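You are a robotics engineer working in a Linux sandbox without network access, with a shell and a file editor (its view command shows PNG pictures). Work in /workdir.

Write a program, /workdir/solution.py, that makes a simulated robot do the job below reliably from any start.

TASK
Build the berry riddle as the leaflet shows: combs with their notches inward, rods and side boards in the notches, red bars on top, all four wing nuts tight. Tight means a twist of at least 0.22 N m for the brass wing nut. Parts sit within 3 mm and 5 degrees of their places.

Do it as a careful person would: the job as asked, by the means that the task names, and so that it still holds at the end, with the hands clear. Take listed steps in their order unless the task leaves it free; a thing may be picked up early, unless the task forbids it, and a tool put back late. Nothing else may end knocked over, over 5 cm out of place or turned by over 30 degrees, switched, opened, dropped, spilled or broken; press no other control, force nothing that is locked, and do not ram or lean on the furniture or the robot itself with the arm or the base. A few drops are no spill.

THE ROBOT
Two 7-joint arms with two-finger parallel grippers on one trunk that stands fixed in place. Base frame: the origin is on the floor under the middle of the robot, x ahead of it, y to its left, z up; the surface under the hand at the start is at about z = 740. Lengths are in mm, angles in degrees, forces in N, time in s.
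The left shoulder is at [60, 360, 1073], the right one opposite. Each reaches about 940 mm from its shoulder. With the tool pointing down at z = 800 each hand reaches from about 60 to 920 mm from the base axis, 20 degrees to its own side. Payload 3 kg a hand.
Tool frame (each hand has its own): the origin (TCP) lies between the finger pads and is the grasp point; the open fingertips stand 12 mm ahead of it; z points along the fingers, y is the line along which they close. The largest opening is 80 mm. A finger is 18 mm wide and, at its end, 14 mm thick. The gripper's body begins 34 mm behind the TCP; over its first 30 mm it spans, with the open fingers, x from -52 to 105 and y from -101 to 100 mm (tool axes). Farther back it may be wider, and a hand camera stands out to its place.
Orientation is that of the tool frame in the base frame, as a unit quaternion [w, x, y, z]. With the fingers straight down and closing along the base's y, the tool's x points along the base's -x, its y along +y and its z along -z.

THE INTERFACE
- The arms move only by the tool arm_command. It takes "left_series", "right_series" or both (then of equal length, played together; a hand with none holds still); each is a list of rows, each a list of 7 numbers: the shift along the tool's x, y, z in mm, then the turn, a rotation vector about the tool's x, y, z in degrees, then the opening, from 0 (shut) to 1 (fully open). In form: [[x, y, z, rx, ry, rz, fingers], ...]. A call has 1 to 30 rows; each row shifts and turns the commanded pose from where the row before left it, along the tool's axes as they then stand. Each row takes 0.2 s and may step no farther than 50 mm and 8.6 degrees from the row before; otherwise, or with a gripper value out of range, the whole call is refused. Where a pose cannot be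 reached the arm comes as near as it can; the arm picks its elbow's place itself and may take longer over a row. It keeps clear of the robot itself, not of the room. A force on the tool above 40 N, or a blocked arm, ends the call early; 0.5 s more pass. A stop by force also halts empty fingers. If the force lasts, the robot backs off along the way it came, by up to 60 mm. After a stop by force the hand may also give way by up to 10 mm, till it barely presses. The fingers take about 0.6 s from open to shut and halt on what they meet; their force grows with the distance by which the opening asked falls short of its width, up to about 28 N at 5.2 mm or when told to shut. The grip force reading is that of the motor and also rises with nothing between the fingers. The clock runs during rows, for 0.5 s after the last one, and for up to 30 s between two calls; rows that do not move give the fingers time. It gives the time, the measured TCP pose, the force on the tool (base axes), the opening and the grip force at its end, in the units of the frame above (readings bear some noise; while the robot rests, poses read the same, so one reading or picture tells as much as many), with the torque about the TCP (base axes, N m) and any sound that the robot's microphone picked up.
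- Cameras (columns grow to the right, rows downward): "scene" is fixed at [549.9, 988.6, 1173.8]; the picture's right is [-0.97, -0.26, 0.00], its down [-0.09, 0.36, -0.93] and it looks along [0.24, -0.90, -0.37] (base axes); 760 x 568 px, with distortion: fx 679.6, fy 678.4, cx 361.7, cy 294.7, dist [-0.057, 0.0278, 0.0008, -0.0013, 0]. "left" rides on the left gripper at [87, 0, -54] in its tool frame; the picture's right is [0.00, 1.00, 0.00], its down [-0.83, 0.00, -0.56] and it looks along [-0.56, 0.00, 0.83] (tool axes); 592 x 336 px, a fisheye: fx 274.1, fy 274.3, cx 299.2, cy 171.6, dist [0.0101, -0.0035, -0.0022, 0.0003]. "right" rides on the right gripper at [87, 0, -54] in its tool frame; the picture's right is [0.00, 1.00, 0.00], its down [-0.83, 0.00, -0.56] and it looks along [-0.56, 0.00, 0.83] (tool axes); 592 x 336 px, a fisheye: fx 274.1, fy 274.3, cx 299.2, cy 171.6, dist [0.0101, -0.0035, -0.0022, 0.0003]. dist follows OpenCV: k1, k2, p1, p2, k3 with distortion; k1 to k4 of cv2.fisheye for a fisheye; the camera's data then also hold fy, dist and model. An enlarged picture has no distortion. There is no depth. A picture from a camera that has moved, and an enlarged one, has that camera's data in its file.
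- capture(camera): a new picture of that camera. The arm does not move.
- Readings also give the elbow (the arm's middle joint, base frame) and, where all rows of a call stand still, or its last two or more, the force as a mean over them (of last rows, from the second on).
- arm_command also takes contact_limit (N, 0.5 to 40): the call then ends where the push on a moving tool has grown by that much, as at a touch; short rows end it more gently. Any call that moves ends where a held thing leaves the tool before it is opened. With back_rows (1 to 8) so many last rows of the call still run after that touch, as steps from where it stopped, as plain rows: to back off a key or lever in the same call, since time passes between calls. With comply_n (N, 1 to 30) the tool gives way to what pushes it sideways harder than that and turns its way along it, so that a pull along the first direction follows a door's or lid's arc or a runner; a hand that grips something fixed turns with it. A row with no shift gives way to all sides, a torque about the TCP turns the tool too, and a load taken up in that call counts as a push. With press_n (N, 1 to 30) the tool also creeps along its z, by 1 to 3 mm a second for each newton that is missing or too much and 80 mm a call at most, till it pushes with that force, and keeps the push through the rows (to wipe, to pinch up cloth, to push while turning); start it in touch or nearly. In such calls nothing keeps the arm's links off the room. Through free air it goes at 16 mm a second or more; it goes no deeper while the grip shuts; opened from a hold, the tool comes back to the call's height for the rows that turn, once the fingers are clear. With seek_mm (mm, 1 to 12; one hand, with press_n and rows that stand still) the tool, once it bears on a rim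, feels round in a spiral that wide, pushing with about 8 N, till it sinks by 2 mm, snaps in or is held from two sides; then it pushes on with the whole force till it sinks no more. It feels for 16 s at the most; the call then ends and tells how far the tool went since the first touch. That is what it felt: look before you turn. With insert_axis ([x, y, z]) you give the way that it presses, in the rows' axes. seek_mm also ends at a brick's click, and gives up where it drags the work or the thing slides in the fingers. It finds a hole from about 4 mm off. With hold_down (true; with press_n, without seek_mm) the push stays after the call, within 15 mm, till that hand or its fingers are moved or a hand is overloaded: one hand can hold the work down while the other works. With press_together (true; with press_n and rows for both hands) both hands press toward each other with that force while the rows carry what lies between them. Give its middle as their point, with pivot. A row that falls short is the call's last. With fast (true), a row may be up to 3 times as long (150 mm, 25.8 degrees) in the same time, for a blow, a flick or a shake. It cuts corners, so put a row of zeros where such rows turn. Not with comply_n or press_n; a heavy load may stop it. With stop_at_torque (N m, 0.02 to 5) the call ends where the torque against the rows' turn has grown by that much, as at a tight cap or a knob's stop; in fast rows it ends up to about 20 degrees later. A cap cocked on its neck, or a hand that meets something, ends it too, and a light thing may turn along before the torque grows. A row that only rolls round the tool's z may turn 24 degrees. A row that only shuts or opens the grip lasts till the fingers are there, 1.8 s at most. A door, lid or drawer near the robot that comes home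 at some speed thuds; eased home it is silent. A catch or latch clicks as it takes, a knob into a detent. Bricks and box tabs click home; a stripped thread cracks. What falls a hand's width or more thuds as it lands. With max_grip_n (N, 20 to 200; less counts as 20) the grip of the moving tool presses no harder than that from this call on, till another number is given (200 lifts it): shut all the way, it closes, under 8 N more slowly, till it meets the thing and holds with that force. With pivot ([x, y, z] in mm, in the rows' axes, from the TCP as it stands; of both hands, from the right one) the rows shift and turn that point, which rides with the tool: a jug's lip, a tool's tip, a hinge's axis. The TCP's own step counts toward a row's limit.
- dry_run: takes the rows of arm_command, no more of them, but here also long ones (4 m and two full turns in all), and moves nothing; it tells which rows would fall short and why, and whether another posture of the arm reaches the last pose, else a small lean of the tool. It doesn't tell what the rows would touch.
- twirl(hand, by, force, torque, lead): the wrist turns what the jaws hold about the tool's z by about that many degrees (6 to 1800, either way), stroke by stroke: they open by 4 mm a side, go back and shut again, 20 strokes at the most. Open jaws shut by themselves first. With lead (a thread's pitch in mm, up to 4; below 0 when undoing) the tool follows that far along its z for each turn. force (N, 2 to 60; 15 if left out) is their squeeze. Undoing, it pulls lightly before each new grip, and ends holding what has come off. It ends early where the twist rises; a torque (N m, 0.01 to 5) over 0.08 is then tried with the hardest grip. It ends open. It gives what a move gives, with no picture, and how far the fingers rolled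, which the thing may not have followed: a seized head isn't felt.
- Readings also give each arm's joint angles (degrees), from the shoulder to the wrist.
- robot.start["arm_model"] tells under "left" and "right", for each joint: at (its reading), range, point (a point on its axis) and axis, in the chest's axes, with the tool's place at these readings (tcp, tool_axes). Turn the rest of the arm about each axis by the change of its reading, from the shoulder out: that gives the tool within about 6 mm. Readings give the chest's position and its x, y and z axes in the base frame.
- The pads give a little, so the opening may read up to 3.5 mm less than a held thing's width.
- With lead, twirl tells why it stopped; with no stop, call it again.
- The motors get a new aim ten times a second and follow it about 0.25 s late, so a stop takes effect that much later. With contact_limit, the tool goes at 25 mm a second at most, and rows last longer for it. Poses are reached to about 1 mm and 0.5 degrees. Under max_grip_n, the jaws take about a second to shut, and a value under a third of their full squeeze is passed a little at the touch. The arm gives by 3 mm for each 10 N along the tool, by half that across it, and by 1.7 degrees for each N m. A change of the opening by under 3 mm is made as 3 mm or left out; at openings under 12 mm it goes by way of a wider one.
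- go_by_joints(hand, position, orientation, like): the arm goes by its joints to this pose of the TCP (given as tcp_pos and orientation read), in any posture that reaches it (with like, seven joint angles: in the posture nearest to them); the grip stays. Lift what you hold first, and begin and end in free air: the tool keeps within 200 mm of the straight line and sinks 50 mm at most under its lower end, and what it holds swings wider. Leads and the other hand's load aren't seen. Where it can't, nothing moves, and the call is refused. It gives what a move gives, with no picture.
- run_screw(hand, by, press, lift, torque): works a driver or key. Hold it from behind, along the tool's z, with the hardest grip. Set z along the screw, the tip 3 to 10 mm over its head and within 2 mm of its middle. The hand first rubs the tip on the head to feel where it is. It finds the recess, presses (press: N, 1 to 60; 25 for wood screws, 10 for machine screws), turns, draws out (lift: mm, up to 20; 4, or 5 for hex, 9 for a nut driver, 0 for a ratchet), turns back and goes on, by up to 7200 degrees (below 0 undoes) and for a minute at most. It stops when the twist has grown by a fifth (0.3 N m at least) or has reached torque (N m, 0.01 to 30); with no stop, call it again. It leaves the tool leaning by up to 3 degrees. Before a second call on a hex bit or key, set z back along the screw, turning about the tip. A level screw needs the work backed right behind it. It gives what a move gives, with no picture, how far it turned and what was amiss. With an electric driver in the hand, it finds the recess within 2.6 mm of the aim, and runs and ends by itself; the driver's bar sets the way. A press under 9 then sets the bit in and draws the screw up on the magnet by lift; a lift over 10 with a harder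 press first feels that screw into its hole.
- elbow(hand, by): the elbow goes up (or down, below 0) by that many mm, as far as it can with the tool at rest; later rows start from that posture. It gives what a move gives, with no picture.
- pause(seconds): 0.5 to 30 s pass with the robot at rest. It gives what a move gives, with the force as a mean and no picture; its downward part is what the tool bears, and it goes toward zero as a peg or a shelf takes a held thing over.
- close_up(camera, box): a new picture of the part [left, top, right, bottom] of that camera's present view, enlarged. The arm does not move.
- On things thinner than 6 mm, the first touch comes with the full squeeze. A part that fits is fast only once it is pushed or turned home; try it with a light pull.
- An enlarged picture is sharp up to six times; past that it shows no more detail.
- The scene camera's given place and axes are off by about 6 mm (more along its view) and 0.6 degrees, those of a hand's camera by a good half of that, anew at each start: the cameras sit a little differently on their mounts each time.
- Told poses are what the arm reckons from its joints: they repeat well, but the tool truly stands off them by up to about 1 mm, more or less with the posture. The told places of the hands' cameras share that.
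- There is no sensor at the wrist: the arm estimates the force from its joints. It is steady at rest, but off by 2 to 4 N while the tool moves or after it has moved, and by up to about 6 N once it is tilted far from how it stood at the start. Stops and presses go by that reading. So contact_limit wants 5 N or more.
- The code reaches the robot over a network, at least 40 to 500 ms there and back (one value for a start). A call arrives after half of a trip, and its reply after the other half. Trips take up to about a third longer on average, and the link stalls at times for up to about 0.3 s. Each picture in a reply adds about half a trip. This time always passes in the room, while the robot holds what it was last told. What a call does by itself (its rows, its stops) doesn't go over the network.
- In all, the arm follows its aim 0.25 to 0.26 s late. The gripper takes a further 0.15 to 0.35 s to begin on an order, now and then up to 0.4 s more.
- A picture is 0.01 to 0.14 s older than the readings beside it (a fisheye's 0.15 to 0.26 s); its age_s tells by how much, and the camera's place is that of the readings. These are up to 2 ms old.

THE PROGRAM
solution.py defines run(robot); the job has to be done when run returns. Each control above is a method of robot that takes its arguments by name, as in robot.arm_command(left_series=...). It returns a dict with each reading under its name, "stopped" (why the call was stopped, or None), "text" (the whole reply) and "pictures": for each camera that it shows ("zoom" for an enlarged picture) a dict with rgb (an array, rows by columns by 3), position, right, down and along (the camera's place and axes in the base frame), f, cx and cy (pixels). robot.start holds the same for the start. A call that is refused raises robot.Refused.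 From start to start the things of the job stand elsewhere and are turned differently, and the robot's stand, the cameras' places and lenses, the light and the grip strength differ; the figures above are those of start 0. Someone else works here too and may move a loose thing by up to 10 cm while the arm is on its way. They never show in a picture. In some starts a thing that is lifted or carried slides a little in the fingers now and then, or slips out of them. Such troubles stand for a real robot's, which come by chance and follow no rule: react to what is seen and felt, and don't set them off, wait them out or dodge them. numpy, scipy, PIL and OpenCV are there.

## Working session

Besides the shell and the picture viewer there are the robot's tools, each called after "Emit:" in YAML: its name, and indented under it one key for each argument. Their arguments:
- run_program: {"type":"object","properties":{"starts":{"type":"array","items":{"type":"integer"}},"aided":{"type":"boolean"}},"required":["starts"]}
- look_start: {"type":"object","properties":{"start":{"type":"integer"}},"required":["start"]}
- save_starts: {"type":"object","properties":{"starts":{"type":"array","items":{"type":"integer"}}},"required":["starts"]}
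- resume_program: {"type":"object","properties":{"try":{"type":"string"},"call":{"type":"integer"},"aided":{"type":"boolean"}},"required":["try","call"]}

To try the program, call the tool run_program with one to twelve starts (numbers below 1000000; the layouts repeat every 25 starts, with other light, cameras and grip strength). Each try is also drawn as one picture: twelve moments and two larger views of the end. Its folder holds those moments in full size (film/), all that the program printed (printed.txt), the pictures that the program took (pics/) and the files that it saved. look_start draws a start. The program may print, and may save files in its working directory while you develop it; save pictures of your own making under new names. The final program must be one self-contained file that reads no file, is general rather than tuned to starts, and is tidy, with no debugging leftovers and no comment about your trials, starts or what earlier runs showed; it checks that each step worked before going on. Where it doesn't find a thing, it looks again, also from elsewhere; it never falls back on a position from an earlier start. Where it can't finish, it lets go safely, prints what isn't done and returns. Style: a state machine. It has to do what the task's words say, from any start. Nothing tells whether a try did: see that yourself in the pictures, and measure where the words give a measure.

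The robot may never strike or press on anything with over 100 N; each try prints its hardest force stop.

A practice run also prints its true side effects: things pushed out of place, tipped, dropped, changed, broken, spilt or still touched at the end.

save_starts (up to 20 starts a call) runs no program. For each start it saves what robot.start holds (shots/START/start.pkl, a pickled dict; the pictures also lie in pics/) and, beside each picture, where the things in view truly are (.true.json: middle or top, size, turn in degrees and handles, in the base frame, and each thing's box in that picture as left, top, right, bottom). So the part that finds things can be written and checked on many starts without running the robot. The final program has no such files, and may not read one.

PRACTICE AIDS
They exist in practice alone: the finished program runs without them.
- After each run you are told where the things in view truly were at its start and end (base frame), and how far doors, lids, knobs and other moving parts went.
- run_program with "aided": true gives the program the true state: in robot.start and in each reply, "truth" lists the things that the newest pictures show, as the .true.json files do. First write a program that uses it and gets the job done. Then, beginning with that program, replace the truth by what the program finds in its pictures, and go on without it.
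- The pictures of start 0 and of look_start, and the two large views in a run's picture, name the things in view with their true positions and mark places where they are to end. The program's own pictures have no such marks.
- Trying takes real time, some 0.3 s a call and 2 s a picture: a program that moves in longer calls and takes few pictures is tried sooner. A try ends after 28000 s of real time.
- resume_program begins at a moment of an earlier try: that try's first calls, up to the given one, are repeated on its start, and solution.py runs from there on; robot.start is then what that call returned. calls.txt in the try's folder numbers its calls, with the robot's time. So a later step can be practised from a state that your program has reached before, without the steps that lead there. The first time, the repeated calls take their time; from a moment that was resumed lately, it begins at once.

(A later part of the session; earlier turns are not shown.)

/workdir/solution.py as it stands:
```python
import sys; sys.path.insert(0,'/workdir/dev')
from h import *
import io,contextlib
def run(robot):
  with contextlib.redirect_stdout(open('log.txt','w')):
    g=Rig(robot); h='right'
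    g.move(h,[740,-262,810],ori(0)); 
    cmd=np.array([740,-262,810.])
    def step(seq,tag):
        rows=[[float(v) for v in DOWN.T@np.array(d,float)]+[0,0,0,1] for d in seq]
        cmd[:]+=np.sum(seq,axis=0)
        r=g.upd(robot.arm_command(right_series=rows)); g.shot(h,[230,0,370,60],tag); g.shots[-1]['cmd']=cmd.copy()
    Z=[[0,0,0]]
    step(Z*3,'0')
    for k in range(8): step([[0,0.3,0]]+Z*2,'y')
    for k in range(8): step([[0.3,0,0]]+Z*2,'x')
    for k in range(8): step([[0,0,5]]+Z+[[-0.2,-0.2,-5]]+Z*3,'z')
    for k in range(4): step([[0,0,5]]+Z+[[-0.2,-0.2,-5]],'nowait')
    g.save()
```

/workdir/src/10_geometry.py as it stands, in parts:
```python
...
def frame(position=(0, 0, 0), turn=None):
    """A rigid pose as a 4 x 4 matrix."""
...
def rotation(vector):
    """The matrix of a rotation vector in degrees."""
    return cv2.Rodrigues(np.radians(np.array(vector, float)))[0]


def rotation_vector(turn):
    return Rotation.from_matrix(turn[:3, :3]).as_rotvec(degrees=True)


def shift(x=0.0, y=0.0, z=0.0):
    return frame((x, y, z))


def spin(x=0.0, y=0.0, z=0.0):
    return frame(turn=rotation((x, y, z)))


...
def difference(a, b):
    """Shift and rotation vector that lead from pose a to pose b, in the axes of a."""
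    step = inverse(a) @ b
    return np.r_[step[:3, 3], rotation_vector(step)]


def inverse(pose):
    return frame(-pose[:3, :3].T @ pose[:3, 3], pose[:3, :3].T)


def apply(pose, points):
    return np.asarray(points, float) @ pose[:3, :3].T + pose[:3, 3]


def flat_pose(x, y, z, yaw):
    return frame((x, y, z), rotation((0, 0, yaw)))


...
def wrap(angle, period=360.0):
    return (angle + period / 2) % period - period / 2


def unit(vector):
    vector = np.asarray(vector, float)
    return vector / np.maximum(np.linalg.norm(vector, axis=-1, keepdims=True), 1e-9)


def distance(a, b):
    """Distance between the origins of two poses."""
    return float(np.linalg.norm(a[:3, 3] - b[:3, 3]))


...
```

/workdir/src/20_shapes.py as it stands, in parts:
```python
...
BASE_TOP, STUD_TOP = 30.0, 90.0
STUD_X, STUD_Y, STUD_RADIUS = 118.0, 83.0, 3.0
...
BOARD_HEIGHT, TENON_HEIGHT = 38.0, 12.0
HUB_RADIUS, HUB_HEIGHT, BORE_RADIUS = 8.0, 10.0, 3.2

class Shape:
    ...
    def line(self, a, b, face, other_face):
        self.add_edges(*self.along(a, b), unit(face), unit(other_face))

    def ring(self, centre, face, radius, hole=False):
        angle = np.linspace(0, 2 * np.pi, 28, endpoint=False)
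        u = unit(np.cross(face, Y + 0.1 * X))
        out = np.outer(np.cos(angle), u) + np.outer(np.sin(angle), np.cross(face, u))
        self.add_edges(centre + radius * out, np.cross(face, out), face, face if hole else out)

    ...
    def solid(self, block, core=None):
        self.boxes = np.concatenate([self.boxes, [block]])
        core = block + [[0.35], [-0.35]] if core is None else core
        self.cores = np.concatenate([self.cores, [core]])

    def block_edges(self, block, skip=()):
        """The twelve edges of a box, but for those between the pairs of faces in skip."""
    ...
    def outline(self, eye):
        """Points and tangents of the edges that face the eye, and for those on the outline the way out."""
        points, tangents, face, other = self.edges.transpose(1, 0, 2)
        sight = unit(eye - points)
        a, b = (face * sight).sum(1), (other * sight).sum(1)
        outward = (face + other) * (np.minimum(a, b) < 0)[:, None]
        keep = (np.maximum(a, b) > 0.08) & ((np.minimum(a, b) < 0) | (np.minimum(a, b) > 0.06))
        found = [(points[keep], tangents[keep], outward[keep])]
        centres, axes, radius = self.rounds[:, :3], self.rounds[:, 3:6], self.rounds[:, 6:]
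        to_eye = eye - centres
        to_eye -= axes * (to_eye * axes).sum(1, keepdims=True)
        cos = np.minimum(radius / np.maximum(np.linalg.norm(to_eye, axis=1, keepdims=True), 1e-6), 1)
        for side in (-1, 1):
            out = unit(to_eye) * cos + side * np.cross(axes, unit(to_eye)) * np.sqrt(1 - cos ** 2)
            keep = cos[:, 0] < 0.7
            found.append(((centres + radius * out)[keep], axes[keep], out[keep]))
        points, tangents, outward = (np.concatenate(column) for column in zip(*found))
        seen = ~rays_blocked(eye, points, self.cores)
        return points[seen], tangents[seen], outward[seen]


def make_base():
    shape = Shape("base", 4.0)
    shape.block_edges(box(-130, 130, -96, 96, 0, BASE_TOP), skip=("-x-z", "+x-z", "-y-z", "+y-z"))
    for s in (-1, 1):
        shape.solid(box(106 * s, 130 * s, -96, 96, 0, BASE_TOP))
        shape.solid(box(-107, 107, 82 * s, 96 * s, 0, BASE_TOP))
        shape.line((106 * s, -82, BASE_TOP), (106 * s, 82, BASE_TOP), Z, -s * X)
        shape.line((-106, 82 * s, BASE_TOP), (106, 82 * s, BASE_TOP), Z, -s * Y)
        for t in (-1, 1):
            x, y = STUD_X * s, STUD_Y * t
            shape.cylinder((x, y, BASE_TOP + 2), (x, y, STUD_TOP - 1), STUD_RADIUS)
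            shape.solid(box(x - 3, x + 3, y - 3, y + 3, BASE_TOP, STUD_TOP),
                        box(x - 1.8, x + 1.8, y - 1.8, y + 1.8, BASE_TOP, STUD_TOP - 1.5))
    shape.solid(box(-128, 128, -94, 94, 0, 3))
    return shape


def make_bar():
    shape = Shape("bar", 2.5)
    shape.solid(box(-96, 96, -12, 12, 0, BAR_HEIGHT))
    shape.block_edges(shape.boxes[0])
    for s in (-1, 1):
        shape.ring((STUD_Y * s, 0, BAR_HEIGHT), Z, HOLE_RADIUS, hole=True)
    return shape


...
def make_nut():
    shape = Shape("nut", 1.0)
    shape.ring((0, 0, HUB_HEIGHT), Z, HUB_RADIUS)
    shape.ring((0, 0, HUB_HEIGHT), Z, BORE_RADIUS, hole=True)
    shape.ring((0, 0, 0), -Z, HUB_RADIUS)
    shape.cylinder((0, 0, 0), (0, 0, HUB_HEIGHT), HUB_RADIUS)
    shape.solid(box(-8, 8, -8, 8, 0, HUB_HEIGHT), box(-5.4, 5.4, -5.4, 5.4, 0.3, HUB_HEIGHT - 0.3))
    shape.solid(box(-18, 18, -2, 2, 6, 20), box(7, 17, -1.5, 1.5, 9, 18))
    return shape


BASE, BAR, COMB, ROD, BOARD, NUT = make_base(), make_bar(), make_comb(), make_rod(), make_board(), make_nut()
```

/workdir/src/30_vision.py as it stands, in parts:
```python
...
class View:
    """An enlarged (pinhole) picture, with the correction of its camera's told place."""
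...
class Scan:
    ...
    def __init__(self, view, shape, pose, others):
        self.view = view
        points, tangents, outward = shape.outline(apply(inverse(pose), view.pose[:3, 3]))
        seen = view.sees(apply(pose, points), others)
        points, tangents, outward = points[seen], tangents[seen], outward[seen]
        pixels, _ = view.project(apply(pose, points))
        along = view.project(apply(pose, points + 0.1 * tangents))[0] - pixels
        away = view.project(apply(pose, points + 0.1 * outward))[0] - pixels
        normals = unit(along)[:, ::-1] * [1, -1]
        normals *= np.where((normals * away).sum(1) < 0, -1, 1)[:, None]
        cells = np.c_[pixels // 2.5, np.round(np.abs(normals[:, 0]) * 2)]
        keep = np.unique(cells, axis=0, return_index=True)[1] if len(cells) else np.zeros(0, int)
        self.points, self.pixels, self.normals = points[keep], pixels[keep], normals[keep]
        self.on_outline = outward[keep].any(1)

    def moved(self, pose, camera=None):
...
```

View /tmp/a.png

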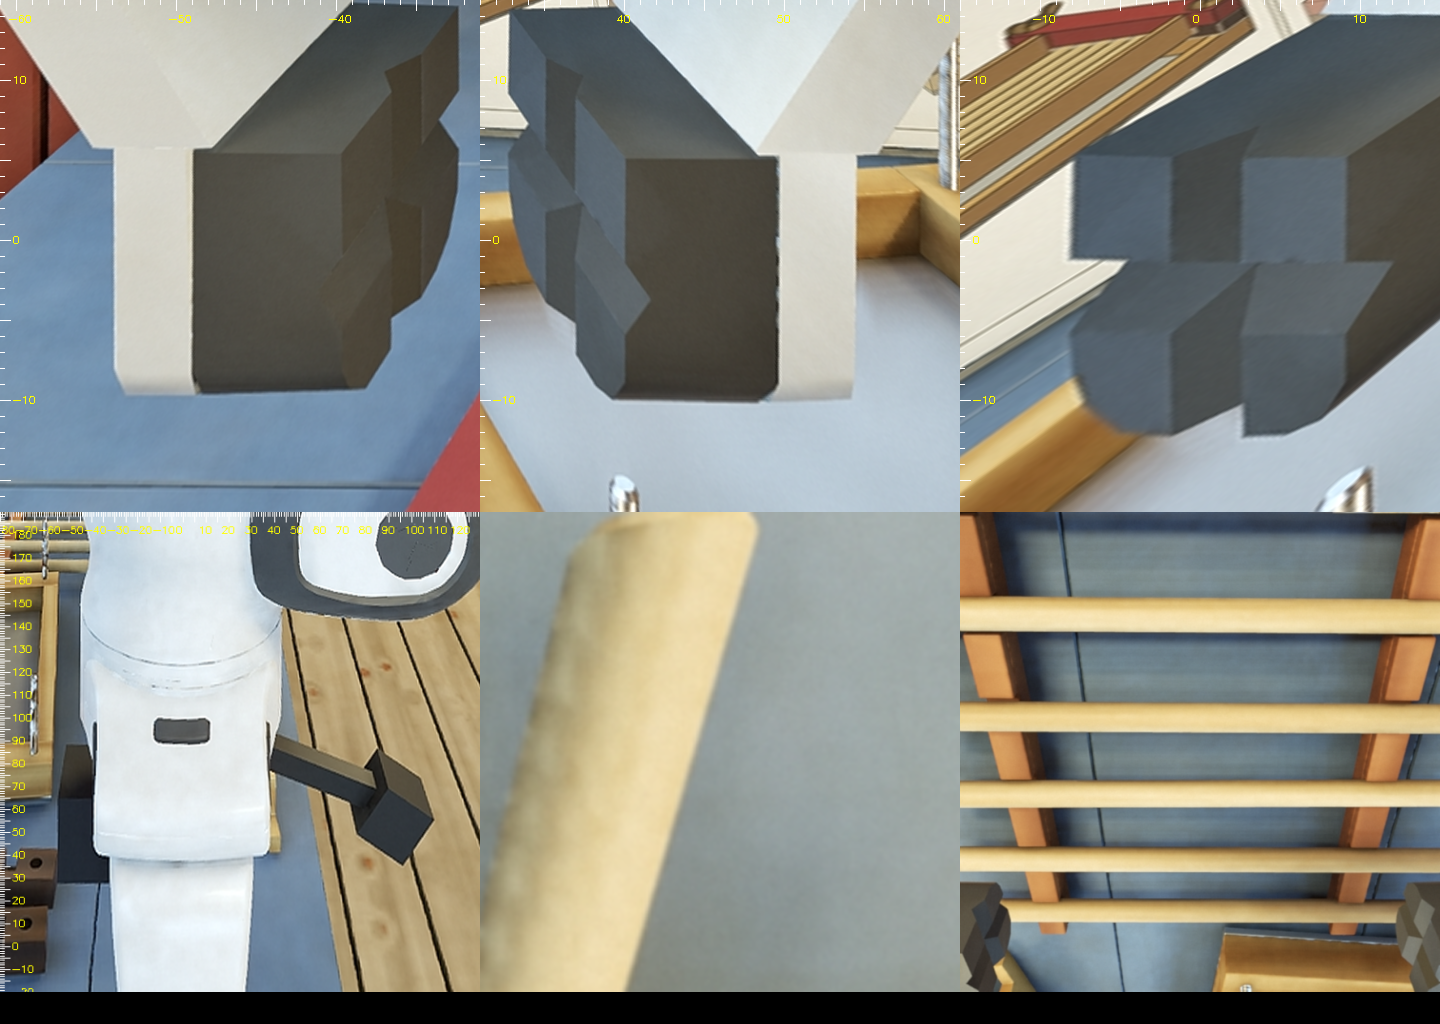

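```bash
cd /workdir
python3 - <<'E'
import re
p='/workdir/src/20_shapes.py'; s=open(p).read()
s=s.replace('8.0, 10.0, 3.2','8.25, 10.0, 3.3').replace('105.5','105.25')
s=s.replace('''keep = (np.maximum(a, b) > 0.08) & ((np.minimum(a, b) < 0) | (np.minimum(a, b) > 0.06))''','''keep = np.maximum(a, b) > 0.08''')
s=s.replace('''    shape.block_edges(box(-130, 130, -96, 96, 0, BASE_TOP), skip=("-x-z", "+x-z", "-y-z", "+y-z"))
''','''    shape.block_edges(box(-130, 130, -96, 96, 4, BASE_TOP))
''')
s=s.replace('''STUD_TOP - 1), STUD_RADIUS)
''','''STUD_TOP - 1), STUD_RADIUS)
            shape.ring((x, y, STUD_TOP), Z, 2.0, inner=True)
''')
s=s.replace('hole=False','inner=False').replace('hole=True','inner=True').replace('face if hole else','face if inner else')
s=s.replace('''    shape.solid(box(-8, 8, -8, 8, 0, HUB_HEIGHT), box(-5.4, 5.4, -5.4, 5.4, 0.3, HUB_HEIGHT - 0.3))
    shape.solid(box(-18, 18, -2, 2, 6, 20), box(7, 17, -1.5, 1.5, 9, 18))
''','''    shape.solid(box(-8.2, 8.2, -8.2, 8.2, 0, HUB_HEIGHT), box(-5.6, 5.6, -5.6, 5.6, 0.3, HUB_HEIGHT - 0.3))
    for s in (-1, 1):
        wing = [(9, 3), (17.6, 13), (17.9, 16), (16.6, 19), (14, 20), (11, 20), (8.5, 18.5), (6, 11)]
        for (xa, za), (xb, zb) in zip(wing, wing[1:]):
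            for t in (-1, 1):
                shape.line((xa * s, 1.8 * t, za), (xb * s, 1.8 * t, zb), ((zb - za) * s, 0, xa - xb), t * Y)
        shape.solid(box(6 * s, 18 * s, -2, 2, 3, 20), box(9 * s, 16 * s, -1.6, 1.6, 12, 18.3))
        shape.solid(box(6 * s, 12 * s, -2, 2, 3, 12), box(7 * s, 11.5 * s, -1.6, 1.6, 6.6, 12))
''')
s=s.replace('''BASE, BAR,''','''def hand_boxes(gap):
    """The fingers, the gripper's body and the camera, in the tool frame."""
    blocks = [box(-23, 23, -101, 101, -62, -34), box(-35, 35, -103, 103, -140, -62), box(-52, -20, -18, 18, -95, -46),
              box(30, 72, -6, 6, -95, -58), box(68, 106, -14, 14, -82, -36)]
    for s in (-1, 1):
        y = s * gap / 2
        blocks += [box(-9, 9, y, y + 14 * s, -6, 12.2), box(-10, 10, y + 5 * s, y + 21 * s, -15, -6),
                   box(-11, 11, y + 8 * s, y + 27 * s, -34, -15)]
    return np.array(blocks)


BASE, BAR,''')
open(p,'w').write(s)
p='/workdir/src/30_vision.py'; s=open(p).read()
s=s.replace('''        self.points, self.pixels, self.normals = points[keep], pixels[keep], normals[keep]
        self.on_outline = outward[keep].any(1)
''','''        rim = keep[outward[keep].any(1)]
        if len(rim):  # A crease that runs right beside the outline cannot be told from it.
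            apart = pixels[keep, None] - pixels[rim]
            beside = ((np.abs((apart * normals[rim]).sum(2)) < 3) & (np.linalg.norm(apart, axis=2) < 25)
                      & (np.abs(normals[keep] @ normals[rim].T) > 0.99))
            keep = keep[outward[keep].any(1) | ~beside.any(1)]
        self.points, self.pixels, self.normals = points[keep], pixels[keep], normals[keep]
        self.on_outline = outward[keep].any(1)
''')
open(p,'w').write(s)
E
cat > src/50_arm.py <<'E'
# ---------------------------------------------------------------- the arms

DOWN = frame(turn=np.diag([-1.0, 1.0, -1.0]))
MOUNT = frame((86.6, 0, -53.9), rotation((0, -34.2, 0)) @ np.c_[Y, -X, Z])
FULL_GAP = 80.0
STILL = np.zeros(6)


def tool_pose(x, y, z, yaw=0.0, pitch=0.0):
    """Fingers down; at yaw 0 the camera is on the robot's side, and pitch raises it."""
    return flat_pose(x, y, z, yaw) @ DOWN @ spin(y=pitch)


def heading(tool):
    return math.degrees(math.atan2(-tool[0, 1], tool[1, 1]))


def raised(pose, by):
    return shift(z=by) @ pose


def at_height(pose, z):
    return raised(pose, z - pose[2, 3])


class Arm:
    def __init__(self, robot, name, readings, corrections):
        self.robot, self.name, self.readings, self.corrections = robot, name, readings, corrections
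        self.side = 1 if name == "left" else -1
        self.lens = robot.start["pictures"][name]
        model = robot.start["arm_model"][name]
        points = np.array(model["point"])
        self.shoulder = points[0] + robot.start["chest position"]
        self.length = np.linalg.norm(points[3] - points[0]) + np.linalg.norm(points[4] - points[3])
        to_wrist = np.array(model["tool_axes"]) @ (points[4] - model["tcp"])
        self.wrist_back, self.wrist_aside = -to_wrist[2], math.hypot(*to_wrist[:2])
        self.roll_range = model["range"][6]
        self.opening = min(1.0, self.gap / FULL_GAP)
        self.home = tool_pose(430, 430 * self.side, 1060)

    def reading(self, name):
        return self.readings[f"{self.name}_{name}"]

    @property
    def pose(self):
        w, x, y, z = self.reading("orientation")
        return frame(self.reading("tcp_pos"), Rotation.from_quat([x, y, z, w]).as_matrix())

    @property
    def gap(self):
        return self.reading("finger_gap")

    @property
    def force(self):
        return np.array(self.reading("wrist_force"))

    def azimuth(self, tool):
        x, y, _ = tool[:3, 3] - self.shoulder
        return math.degrees(math.atan2(y, x))

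    def roll(self, tool):
        """About how the wrist's last joint stands at a pose."""
        middle = np.mean(self.roll_range)
        return middle + wrap(self.side * (heading(tool) - self.azimuth(tool)) - middle)

    def slack(self, tool):
        """By how much a pose is within reach, in mm or degrees of the wrist's roll."""
        axis = tool[:3, 2]
        to_shoulder = self.shoulder - (tool[:3, 3] - self.wrist_back * axis)
        stretch = np.linalg.norm(to_shoulder - self.wrist_aside * unit(to_shoulder - axis * (axis @ to_shoulder)))
        roll = self.roll(tool)
        return min(self.length - stretch, stretch - 300, roll - self.roll_range[0] - 8, self.roll_range[1] - 8 - roll)

    def path(self, start, goals, stride):
        """The steps that lead through the goals, turning the way that the wrist allows."""
        steps = []
        for goal in goals:
            swing = self.side * (self.roll(goal) - self.roll(start)) + self.azimuth(goal) - self.azimuth(start)
            lean = rotation_vector(inverse(spin(z=swing) @ start) @ goal)
            count = math.ceil(max(distance(start, goal) / stride, (abs(swing) + np.linalg.norm(lean)) / 8.0, 1))
            before = start
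            for share in np.arange(1, count + 1) / count:
                turn = rotation(Z * swing * share) @ start[:3, :3] @ rotation(lean * share)
                after = frame(start[:3, 3] + share * (goal[:3, 3] - start[:3, 3]), turn)
                steps.append(difference(before, after))
                before = after
            start = goal
        return steps

    def play(self, steps, **options):
        """Runs steps given in the tool's axes, and tells why they were stopped, if they were."""
        rows = [[*map(float, step[:6]), float(step[6] if len(step) > 6 else self.opening)] for step in steps]
        for first in range(0, len(rows), 30):
            reply = self.robot.arm_command(**{f"{self.name}_series": rows[first:first + 30]}, **options)
            self.readings.update(reply)
            if reply["stopped"]:
                return reply["stopped"]
        return None

    def go(self, *goals, gap=None, stride=45.0, rest=3, **options):
        if gap is not None:
            self.opening = gap / FULL_GAP
        return self.play(self.path(self.pose, goals, stride) + [STILL] * rest, **options)

    def slide(self, by, stride, rest=0, **options):
        """A straight move, given in the base's axes."""
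        count = max(1, math.ceil(np.linalg.norm(by) / stride))
        step = np.r_[self.pose[:3, :3].T @ by / count, 0, 0, 0]
        return self.play([step] * count + [STILL] * rest, **options)

    def grip(self, gap):
        self.opening = gap / FULL_GAP
        self.play([STILL])
        return self.gap

    def look(self, points, margin=10, screens=()):
        """An enlarged picture of the part of the view in which the points lie."""
        local = apply(inverse(self.pose @ MOUNT @ self.corrections[self.name]), points)
        angle = np.arctan2(np.hypot(local[:, 0], local[:, 1]), local[:, 2])
        pixels = [self.lens["cx"], self.lens["cy"]] + self.lens["f"] * angle[:, None] * unit(local[:, :2])
        size = np.array(self.lens["rgb"].shape[1::-1])
        half = max(50, np.ptp(pixels, axis=0).max() / 2 + margin)
        middle = (pixels.min(0) + pixels.max(0)) / 2
        corners = np.r_[np.clip(middle - half, 0, size - 30), np.clip(middle + half, 30, size)]
        reply = self.robot.close_up(camera=self.name, box=[int(value) for value in corners])
        view = View(reply["pictures"]["zoom"], self.corrections, self.name, screens)
        view.tool = view.told @ inverse(MOUNT)
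        view.screens.append((hand_boxes(self.gap)[[0, 1, 5, 6, 7, 8, 9, 10]] + [[-1.5], [1.5]], view.tool))
        return view


E
cat > dev/build.sh <<'E'
#!/bin/bash
# build.sh [extra files] : solution.py = src/* + extras
cd /workdir; cat src/*.py "$@" > solution.py; python3 -m py_compile solution.py && wc -l solution.py
E
chmod +x dev/build.sh
cat > /tmp/x.py <<'E'
def run(robot):
    import pickle
    rd=dict(robot.start); cor={'left':np.eye(4),'right':np.eye(4)}
    A={n:Arm(robot,n,rd,cor) for n in cor}
    th=[t for t in robot.start['truth']['things'] if t['name']=='riddle base'][0] if isinstance(robot.start['truth'],dict) else [t for t in robot.start['truth'] if t['name']=='riddle base'][0]
    B=flat_pose(*th['centre'][:2],740,th['yaw']); out=[]; log=open('log.txt','w')
    for a in A.values(): a.go(a.home,gap=80,rest=0)
    for a in A.values():
        s=a.side
        for tag,T,areas in (('survey',tool_pose(700,250*s,1090),[[(540,-80*s,740),(540,580*s,740),(1000,-80*s,740),(1000,580*s,740)],[(560,-50*s,740),(560,300*s,740),(960,-50*s,740),(960,300*s,740)],[(560,220*s,740),(560,560*s,740),(960,220*s,740),(960,560*s,740)]]),
            ('survey2',tool_pose(720,60*s,1030),[[(540,-220,740),(540,220,740),(1000,-220,740),(1000,220,740)]]),
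            ('cal',tool_pose(760,110*s,950,-90*s),None),('cal',tool_pose(790,110*s,930,-170*s,20),None),('cal',tool_pose(750,60*s,910,0),None),('cal',tool_pose(740,80*s,1000,80*s),None)):
            st=a.go(T,rest=4); print(a.name,tag,st,np.round(difference(T,a.pose),1),a.reading('joint angles'),round(a.roll(T)),round(a.slack(T)),file=log)
            for ar in areas or [apply(B,[(x,y,30) for x in(-130,130) for y in (-96,96)])]:
                v=a.look(np.array(ar,float)); v.lab=None; v.corrections=None; out.append((tag,dict(v.__dict__)))
        a.go(a.home,rest=0)
    pickle.dump((out,robot.start['truth']),open('views.pkl','wb'))
E
dev/build.sh /tmp/x.py
```

```text
648 solution.py
```

Emit:
run_program:
  starts: [0,4,12,13,16]
  aided: true

```text
start 0: the program ran to its end; ended at 65 s after 32 calls; force stops 0; side effects: none; picture: runs/012_start0/film.png
truly, at the start (base frame, mm): riddle base middle [838.0, -4.0, 785.0], turned -72.0 degrees; birch rod middle [825.0, 480.0, 746.0], turned -19.0 degrees; birch rod middle [770.0, 388.0, 758.0], turned 0.0 degrees; birch rod middle [770.0, 347.0, 758.0], turned 0.0 degrees; birch rod middle [770.0, 304.0, 758.0], turned 0.0 degrees; birch rod middle [770.0, 263.0, 758.0], turned 0.0 degrees; birch rod middle [770.0, 222.0, 758.0], turned 0.0 degrees; birch rod middle [770.0, 183.0, 758.0], turned 0.0 degrees; notched comb middle [800.0, -193.0, 750.0], turned -86.0 degrees; side board middle [631.0, 22.0, 759.0], turned -79.0 degrees; clamp bar middle [815.0, -286.0, 753.0], turned -90.0 degrees; notched comb middle [820.0, -241.0, 750.0], turned 90.0 degrees; side board middle [678.0, -30.0, 759.0], turned -90.0 degrees; clamp bar middle [878.0, -379.0, 753.0], turned -55.0 degrees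; brass wing nut middle [609.0, -181.0, 750.0], turned -18.0 degrees; brass wing nut middle [659.0, -246.0, 750.0], turned -3.0 degrees
truly, at the end (base frame, mm): riddle base middle [838.0, -4.0, 785.0], turned -72.0 degrees; birch rod middle [825.0, 480.0, 746.0], turned -19.0 degrees; birch rod middle [770.0, 388.0, 758.0], turned 0.0 degrees; birch rod middle [770.0, 347.0, 758.0], turned 0.0 degrees; birch rod middle [770.0, 304.0, 758.0], turned 0.0 degrees; birch rod middle [770.0, 263.0, 758.0], turned 0.0 degrees; birch rod middle [770.0, 222.0, 758.0], turned 0.0 degrees; birch rod middle [770.0, 183.0, 758.0], turned 0.0 degrees; notched comb middle [800.0, -193.0, 750.0], turned -86.0 degrees; side board middle [631.0, 22.0, 759.0], turned -79.0 degrees; clamp bar middle [815.0, -286.0, 753.0], turned -90.0 degrees; notched comb middle [820.0, -241.0, 750.0], turned 90.0 degrees; side board middle [678.0, -30.0, 759.0], turned -90.0 degrees; clamp bar middle [878.0, -379.0, 753.0], turned -55.0 degrees; brass wing nut middle [609.0, -181.0, 750.0], turned -18.0 degrees; brass wing nut middle [659.0, -246.0, 750.0], turned -3.0 degrees

start 4: the program ran to its end; ended at 59 s after 32 calls; force stops 0; side effects: none; picture: runs/012_start4/film.png
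truly, at the start (base frame, mm): riddle base middle [838.0, -14.0, 785.0], turned -89.0 degrees; birch rod middle [770.0, 429.0, 758.0], turned 0.0 degrees; birch rod middle [770.0, 388.0, 758.0], turned 0.0 degrees; birch rod middle [770.0, 347.0, 758.0], turned 0.0 degrees; birch rod middle [770.0, 304.0, 758.0], turned 0.0 degrees; birch rod middle [770.0, 263.0, 758.0], turned 0.0 degrees; birch rod middle [770.0, 222.0, 758.0], turned 0.0 degrees; birch rod middle [770.0, 183.0, 758.0], turned 0.0 degrees; notched comb middle [839.0, -190.0, 750.0], turned -84.0 degrees; side board middle [614.0, -60.0, 759.0], turned -81.0 degrees; clamp bar middle [795.0, -299.0, 753.0], turned -97.0 degrees; notched comb middle [820.0, -241.0, 750.0], turned 90.0 degrees; side board middle [683.0, 20.0, 759.0], turned -99.0 degrees; clamp bar middle [941.0, -378.0, 753.0], turned -103.0 degrees; brass wing nut middle [705.0, -193.0, 750.0], turned -23.0 degrees; brass wing nut middle [627.0, -267.0, 750.0], turned 19.0 degrees
truly, at the end (base frame, mm): riddle base middle [838.0, -14.0, 785.0], turned -89.0 degrees; birch rod middle [770.0, 429.0, 758.0], turned 0.0 degrees; birch rod middle [770.0, 388.0, 758.0], turned 0.0 degrees; birch rod middle [770.0, 347.0, 758.0], turned 0.0 degrees; birch rod middle [770.0, 304.0, 758.0], turned 0.0 degrees; birch rod middle [770.0, 263.0, 758.0], turned 0.0 degrees; birch rod middle [770.0, 222.0, 758.0], turned 0.0 degrees; birch rod middle [770.0, 183.0, 758.0], turned 0.0 degrees; notched comb middle [839.0, -190.0, 750.0], turned -84.0 degrees; side board middle [614.0, -60.0, 759.0], turned -81.0 degrees; clamp bar middle [795.0, -299.0, 753.0], turned -97.0 degrees; notched comb middle [820.0, -241.0, 750.0], turned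 90.0 degrees; side board middle [683.0, 20.0, 759.0], turned -99.0 degrees; clamp bar middle [941.0, -378.0, 753.0], turned -103.0 degrees; brass wing nut middle [705.0, -193.0, 750.0], turned -23.0 degrees; brass wing nut middle [627.0, -267.0, 750.0], turned 19.0 degrees

start 12: the program ran to its end; ended at 59 s after 32 calls; force stops 0; side effects: none; picture: runs/012_start12/film.png
truly, at the start (base frame, mm): riddle base middle [809.0, -10.0, 785.0], turned -90.0 degrees; birch rod middle [821.0, 431.0, 756.0], turned -6.0 degrees; birch rod middle [770.0, 388.0, 758.0], turned 0.0 degrees; birch rod middle [770.0, 347.0, 758.0], turned 0.0 degrees; birch rod middle [770.0, 304.0, 758.0], turned 0.0 degrees; birch rod middle [770.0, 263.0, 758.0], turned 0.0 degrees; birch rod middle [770.0, 222.0, 758.0], turned 0.0 degrees; birch rod middle [770.0, 183.0, 758.0], turned 0.0 degrees; notched comb middle [798.0, -188.0, 750.0], turned -87.0 degrees; side board middle [620.0, 0.0, 759.0], turned -83.0 degrees; clamp bar middle [806.0, -294.0, 753.0], turned -87.0 degrees; notched comb middle [816.0, -242.0, 750.0], turned 91.0 degrees; side board middle [671.0, -42.0, 759.0], turned -88.0 degrees; clamp bar middle [861.0, -399.0, 753.0], turned -92.0 degrees; brass wing nut middle [611.0, -188.0, 750.0], turned -5.0 degrees; brass wing nut middle [640.0, -224.0, 750.0], turned -11.0 degrees
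truly, at the end (base frame, mm): riddle base middle [809.0, -10.0, 785.0], turned -90.0 degrees; birch rod middle [821.0, 431.0, 756.0], turned -6.0 degrees; birch rod middle [770.0, 388.0, 758.0], turned 0.0 degrees; birch rod middle [770.0, 347.0, 758.0], turned 0.0 degrees; birch rod middle [770.0, 304.0, 758.0], turned 0.0 degrees; birch rod middle [770.0, 263.0, 758.0], turned 0.0 degrees; birch rod middle [770.0, 222.0, 758.0], turned 0.0 degrees; birch rod middle [770.0, 183.0, 758.0], turned 0.0 degrees; notched comb middle [798.0, -188.0, 750.0], turned -87.0 degrees; side board middle [620.0, 0.0, 759.0], turned -83.0 degrees; clamp bar middle [806.0, -294.0, 753.0], turned -87.0 degrees; notched comb middle [816.0, -242.0, 750.0], turned 91.0 degrees; side board middle [671.0, -42.0, 759.0], turned -88.0 degrees; clamp bar middle [861.0, -399.0, 753.0], turned -92.0 degrees; brass wing nut middle [611.0, -188.0, 750.0], turned -5.0 degrees; brass wing nut middle [640.0, -224.0, 750.0], turned -11.0 degrees

start 13: the program ran to its end; ended at 58 s after 32 calls; force stops 0; side effects: none; picture: runs/012_start13/film.png
truly, at the start (base frame, mm): riddle base middle [863.0, -18.0, 785.0], turned -87.0 degrees; birch rod middle [774.0, 472.0, 746.0], turned 3.0 degrees; birch rod middle [762.0, 387.0, 758.0], turned 0.0 degrees; birch rod middle [770.0, 347.0, 758.0], turned 0.0 degrees; birch rod middle [770.0, 304.0, 758.0], turned 0.0 degrees; birch rod middle [770.0, 263.0, 758.0], turned 0.0 degrees; birch rod middle [770.0, 222.0, 758.0], turned 0.0 degrees; birch rod middle [839.0, 148.0, 746.0], turned -3.0 degrees; notched comb middle [839.0, -195.0, 750.0], turned -89.0 degrees; side board middle [617.0, 37.0, 759.0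], turned -79.0 degrees; clamp bar middle [841.0, -289.0, 753.0], turned -87.0 degrees; notched comb middle [832.0, -238.0, 750.0], turned 90.0 degrees; side board middle [706.0, -15.0, 759.0], turned -98.0 degrees; clamp bar middle [804.0, -368.0, 753.0], turned -106.0 degrees; brass wing nut middle [628.0, -139.0, 750.0], turned 0.0 degrees; brass wing nut middle [698.0, -181.0, 750.0], turned 10.0 degrees
truly, at the end (base frame, mm): riddle base middle [863.0, -18.0, 785.0], turned -87.0 degrees; birch rod middle [774.0, 472.0, 746.0], turned 3.0 degrees; birch rod middle [762.0, 387.0, 758.0], turned 0.0 degrees; birch rod middle [770.0, 347.0, 758.0], turned 0.0 degrees; birch rod middle [770.0, 304.0, 758.0], turned 0.0 degrees; birch rod middle [770.0, 263.0, 758.0], turned 0.0 degrees; birch rod middle [770.0, 222.0, 758.0], turned 0.0 degrees; birch rod middle [839.0, 148.0, 746.0], turned -3.0 degrees; notched comb middle [839.0, -195.0, 750.0], turned -89.0 degrees; side board middle [617.0, 37.0, 759.0], turned -79.0 degrees; clamp bar middle [841.0, -289.0, 753.0], turned -87.0 degrees; notched comb middle [832.0, -238.0, 750.0], turned 90.0 degrees; side board middle [706.0, -15.0, 759.0], turned -98.0 degrees; clamp bar middle [804.0, -368.0, 753.0], turned -106.0 degrees; brass wing nut middle [628.0, -139.0, 750.0], turned 0.0 degrees; brass wing nut middle [698.0, -181.0, 750.0], turned 10.0 degrees

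start 16: the program ran to its end; ended at 62 s after 32 calls; force stops 0; side effects: none; picture: runs/012_start16/film.png
truly, at the start (base frame, mm): riddle base middle [812.0, 3.0, 785.0], turned -90.0 degrees; birch rod middle [785.0, 475.0, 746.0], turned 6.0 degrees; birch rod middle [770.0, 388.0, 758.0], turned 0.0 degrees; birch rod middle [770.0, 347.0, 758.0], turned 0.0 degrees; birch rod middle [770.0, 304.0, 758.0], turned 0.0 degrees; birch rod middle [770.0, 263.0, 758.0], turned 0.0 degrees; birch rod middle [770.0, 222.0, 758.0], turned 0.0 degrees; birch rod middle [770.0, 183.0, 758.0], turned 0.0 degrees; notched comb middle [809.0, -175.0, 750.0], turned -79.0 degrees; side board middle [591.0, -46.0, 759.0], turned -90.0 degrees; clamp bar middle [842.0, -311.0, 753.0], turned -89.0 degrees; notched comb middle [797.0, -249.0, 750.0], turned 80.0 degrees; side board middle [660.0, 18.0, 759.0], turned -100.0 degrees; clamp bar middle [799.0, -359.0, 753.0], turned -87.0 degrees; brass wing nut middle [672.0, -183.0, 750.0], turned 12.0 degrees; brass wing nut middle [617.0, -234.0, 750.0], turned -21.0 degrees
truly, at the end (base frame, mm): riddle base middle [812.0, 3.0, 785.0], turned -90.0 degrees; birch rod middle [785.0, 475.0, 746.0], turned 6.0 degrees; birch rod middle [770.0, 388.0, 758.0], turned 0.0 degrees; birch rod middle [770.0, 347.0, 758.0], turned 0.0 degrees; birch rod middle [770.0, 304.0, 758.0], turned 0.0 degrees; birch rod middle [770.0, 263.0, 758.0], turned 0.0 degrees; birch rod middle [770.0, 222.0, 758.0], turned 0.0 degrees; birch rod middle [770.0, 183.0, 758.0], turned 0.0 degrees; notched comb middle [809.0, -175.0, 750.0], turned -79.0 degrees; side board middle [591.0, -46.0, 759.0], turned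 -90.0 degrees; clamp bar middle [842.0, -311.0, 753.0], turned -89.0 degrees; notched comb middle [797.0, -249.0, 750.0], turned 80.0 degrees; side board middle [660.0, 18.0, 759.0], turned -100.0 degrees; clamp bar middle [799.0, -359.0, 753.0], turned -87.0 degrees; brass wing nut middle [672.0, -183.0, 750.0], turned 12.0 degrees; brass wing nut middle [617.0, -234.0, 750.0], turned -21.0 degrees
```

```bash
cd /workdir; ls; ls src dev runs; wc -l src/*
```

```text
__pycache__
dev
pics
py
runs
shots
solution.py
src
start0
dev:
__pycache__
build.sh
dims.py
h.py
lib.py
measure0.py
mont.py
v.py

runs:
003_start3
004_start3
005_start3
006_start3
007_start3
008_start3
009_start3
010_start3
011_start3
012_start0
012_start12
012_start13
012_start16
012_start4

src:
00_head.py
10_geometry.py
20_shapes.py
30_vision.py
50_arm.py
    9 src/00_head.py
   95 src/10_geometry.py
  190 src/20_shapes.py
  206 src/30_vision.py
  131 src/50_arm.py
  631 total
```

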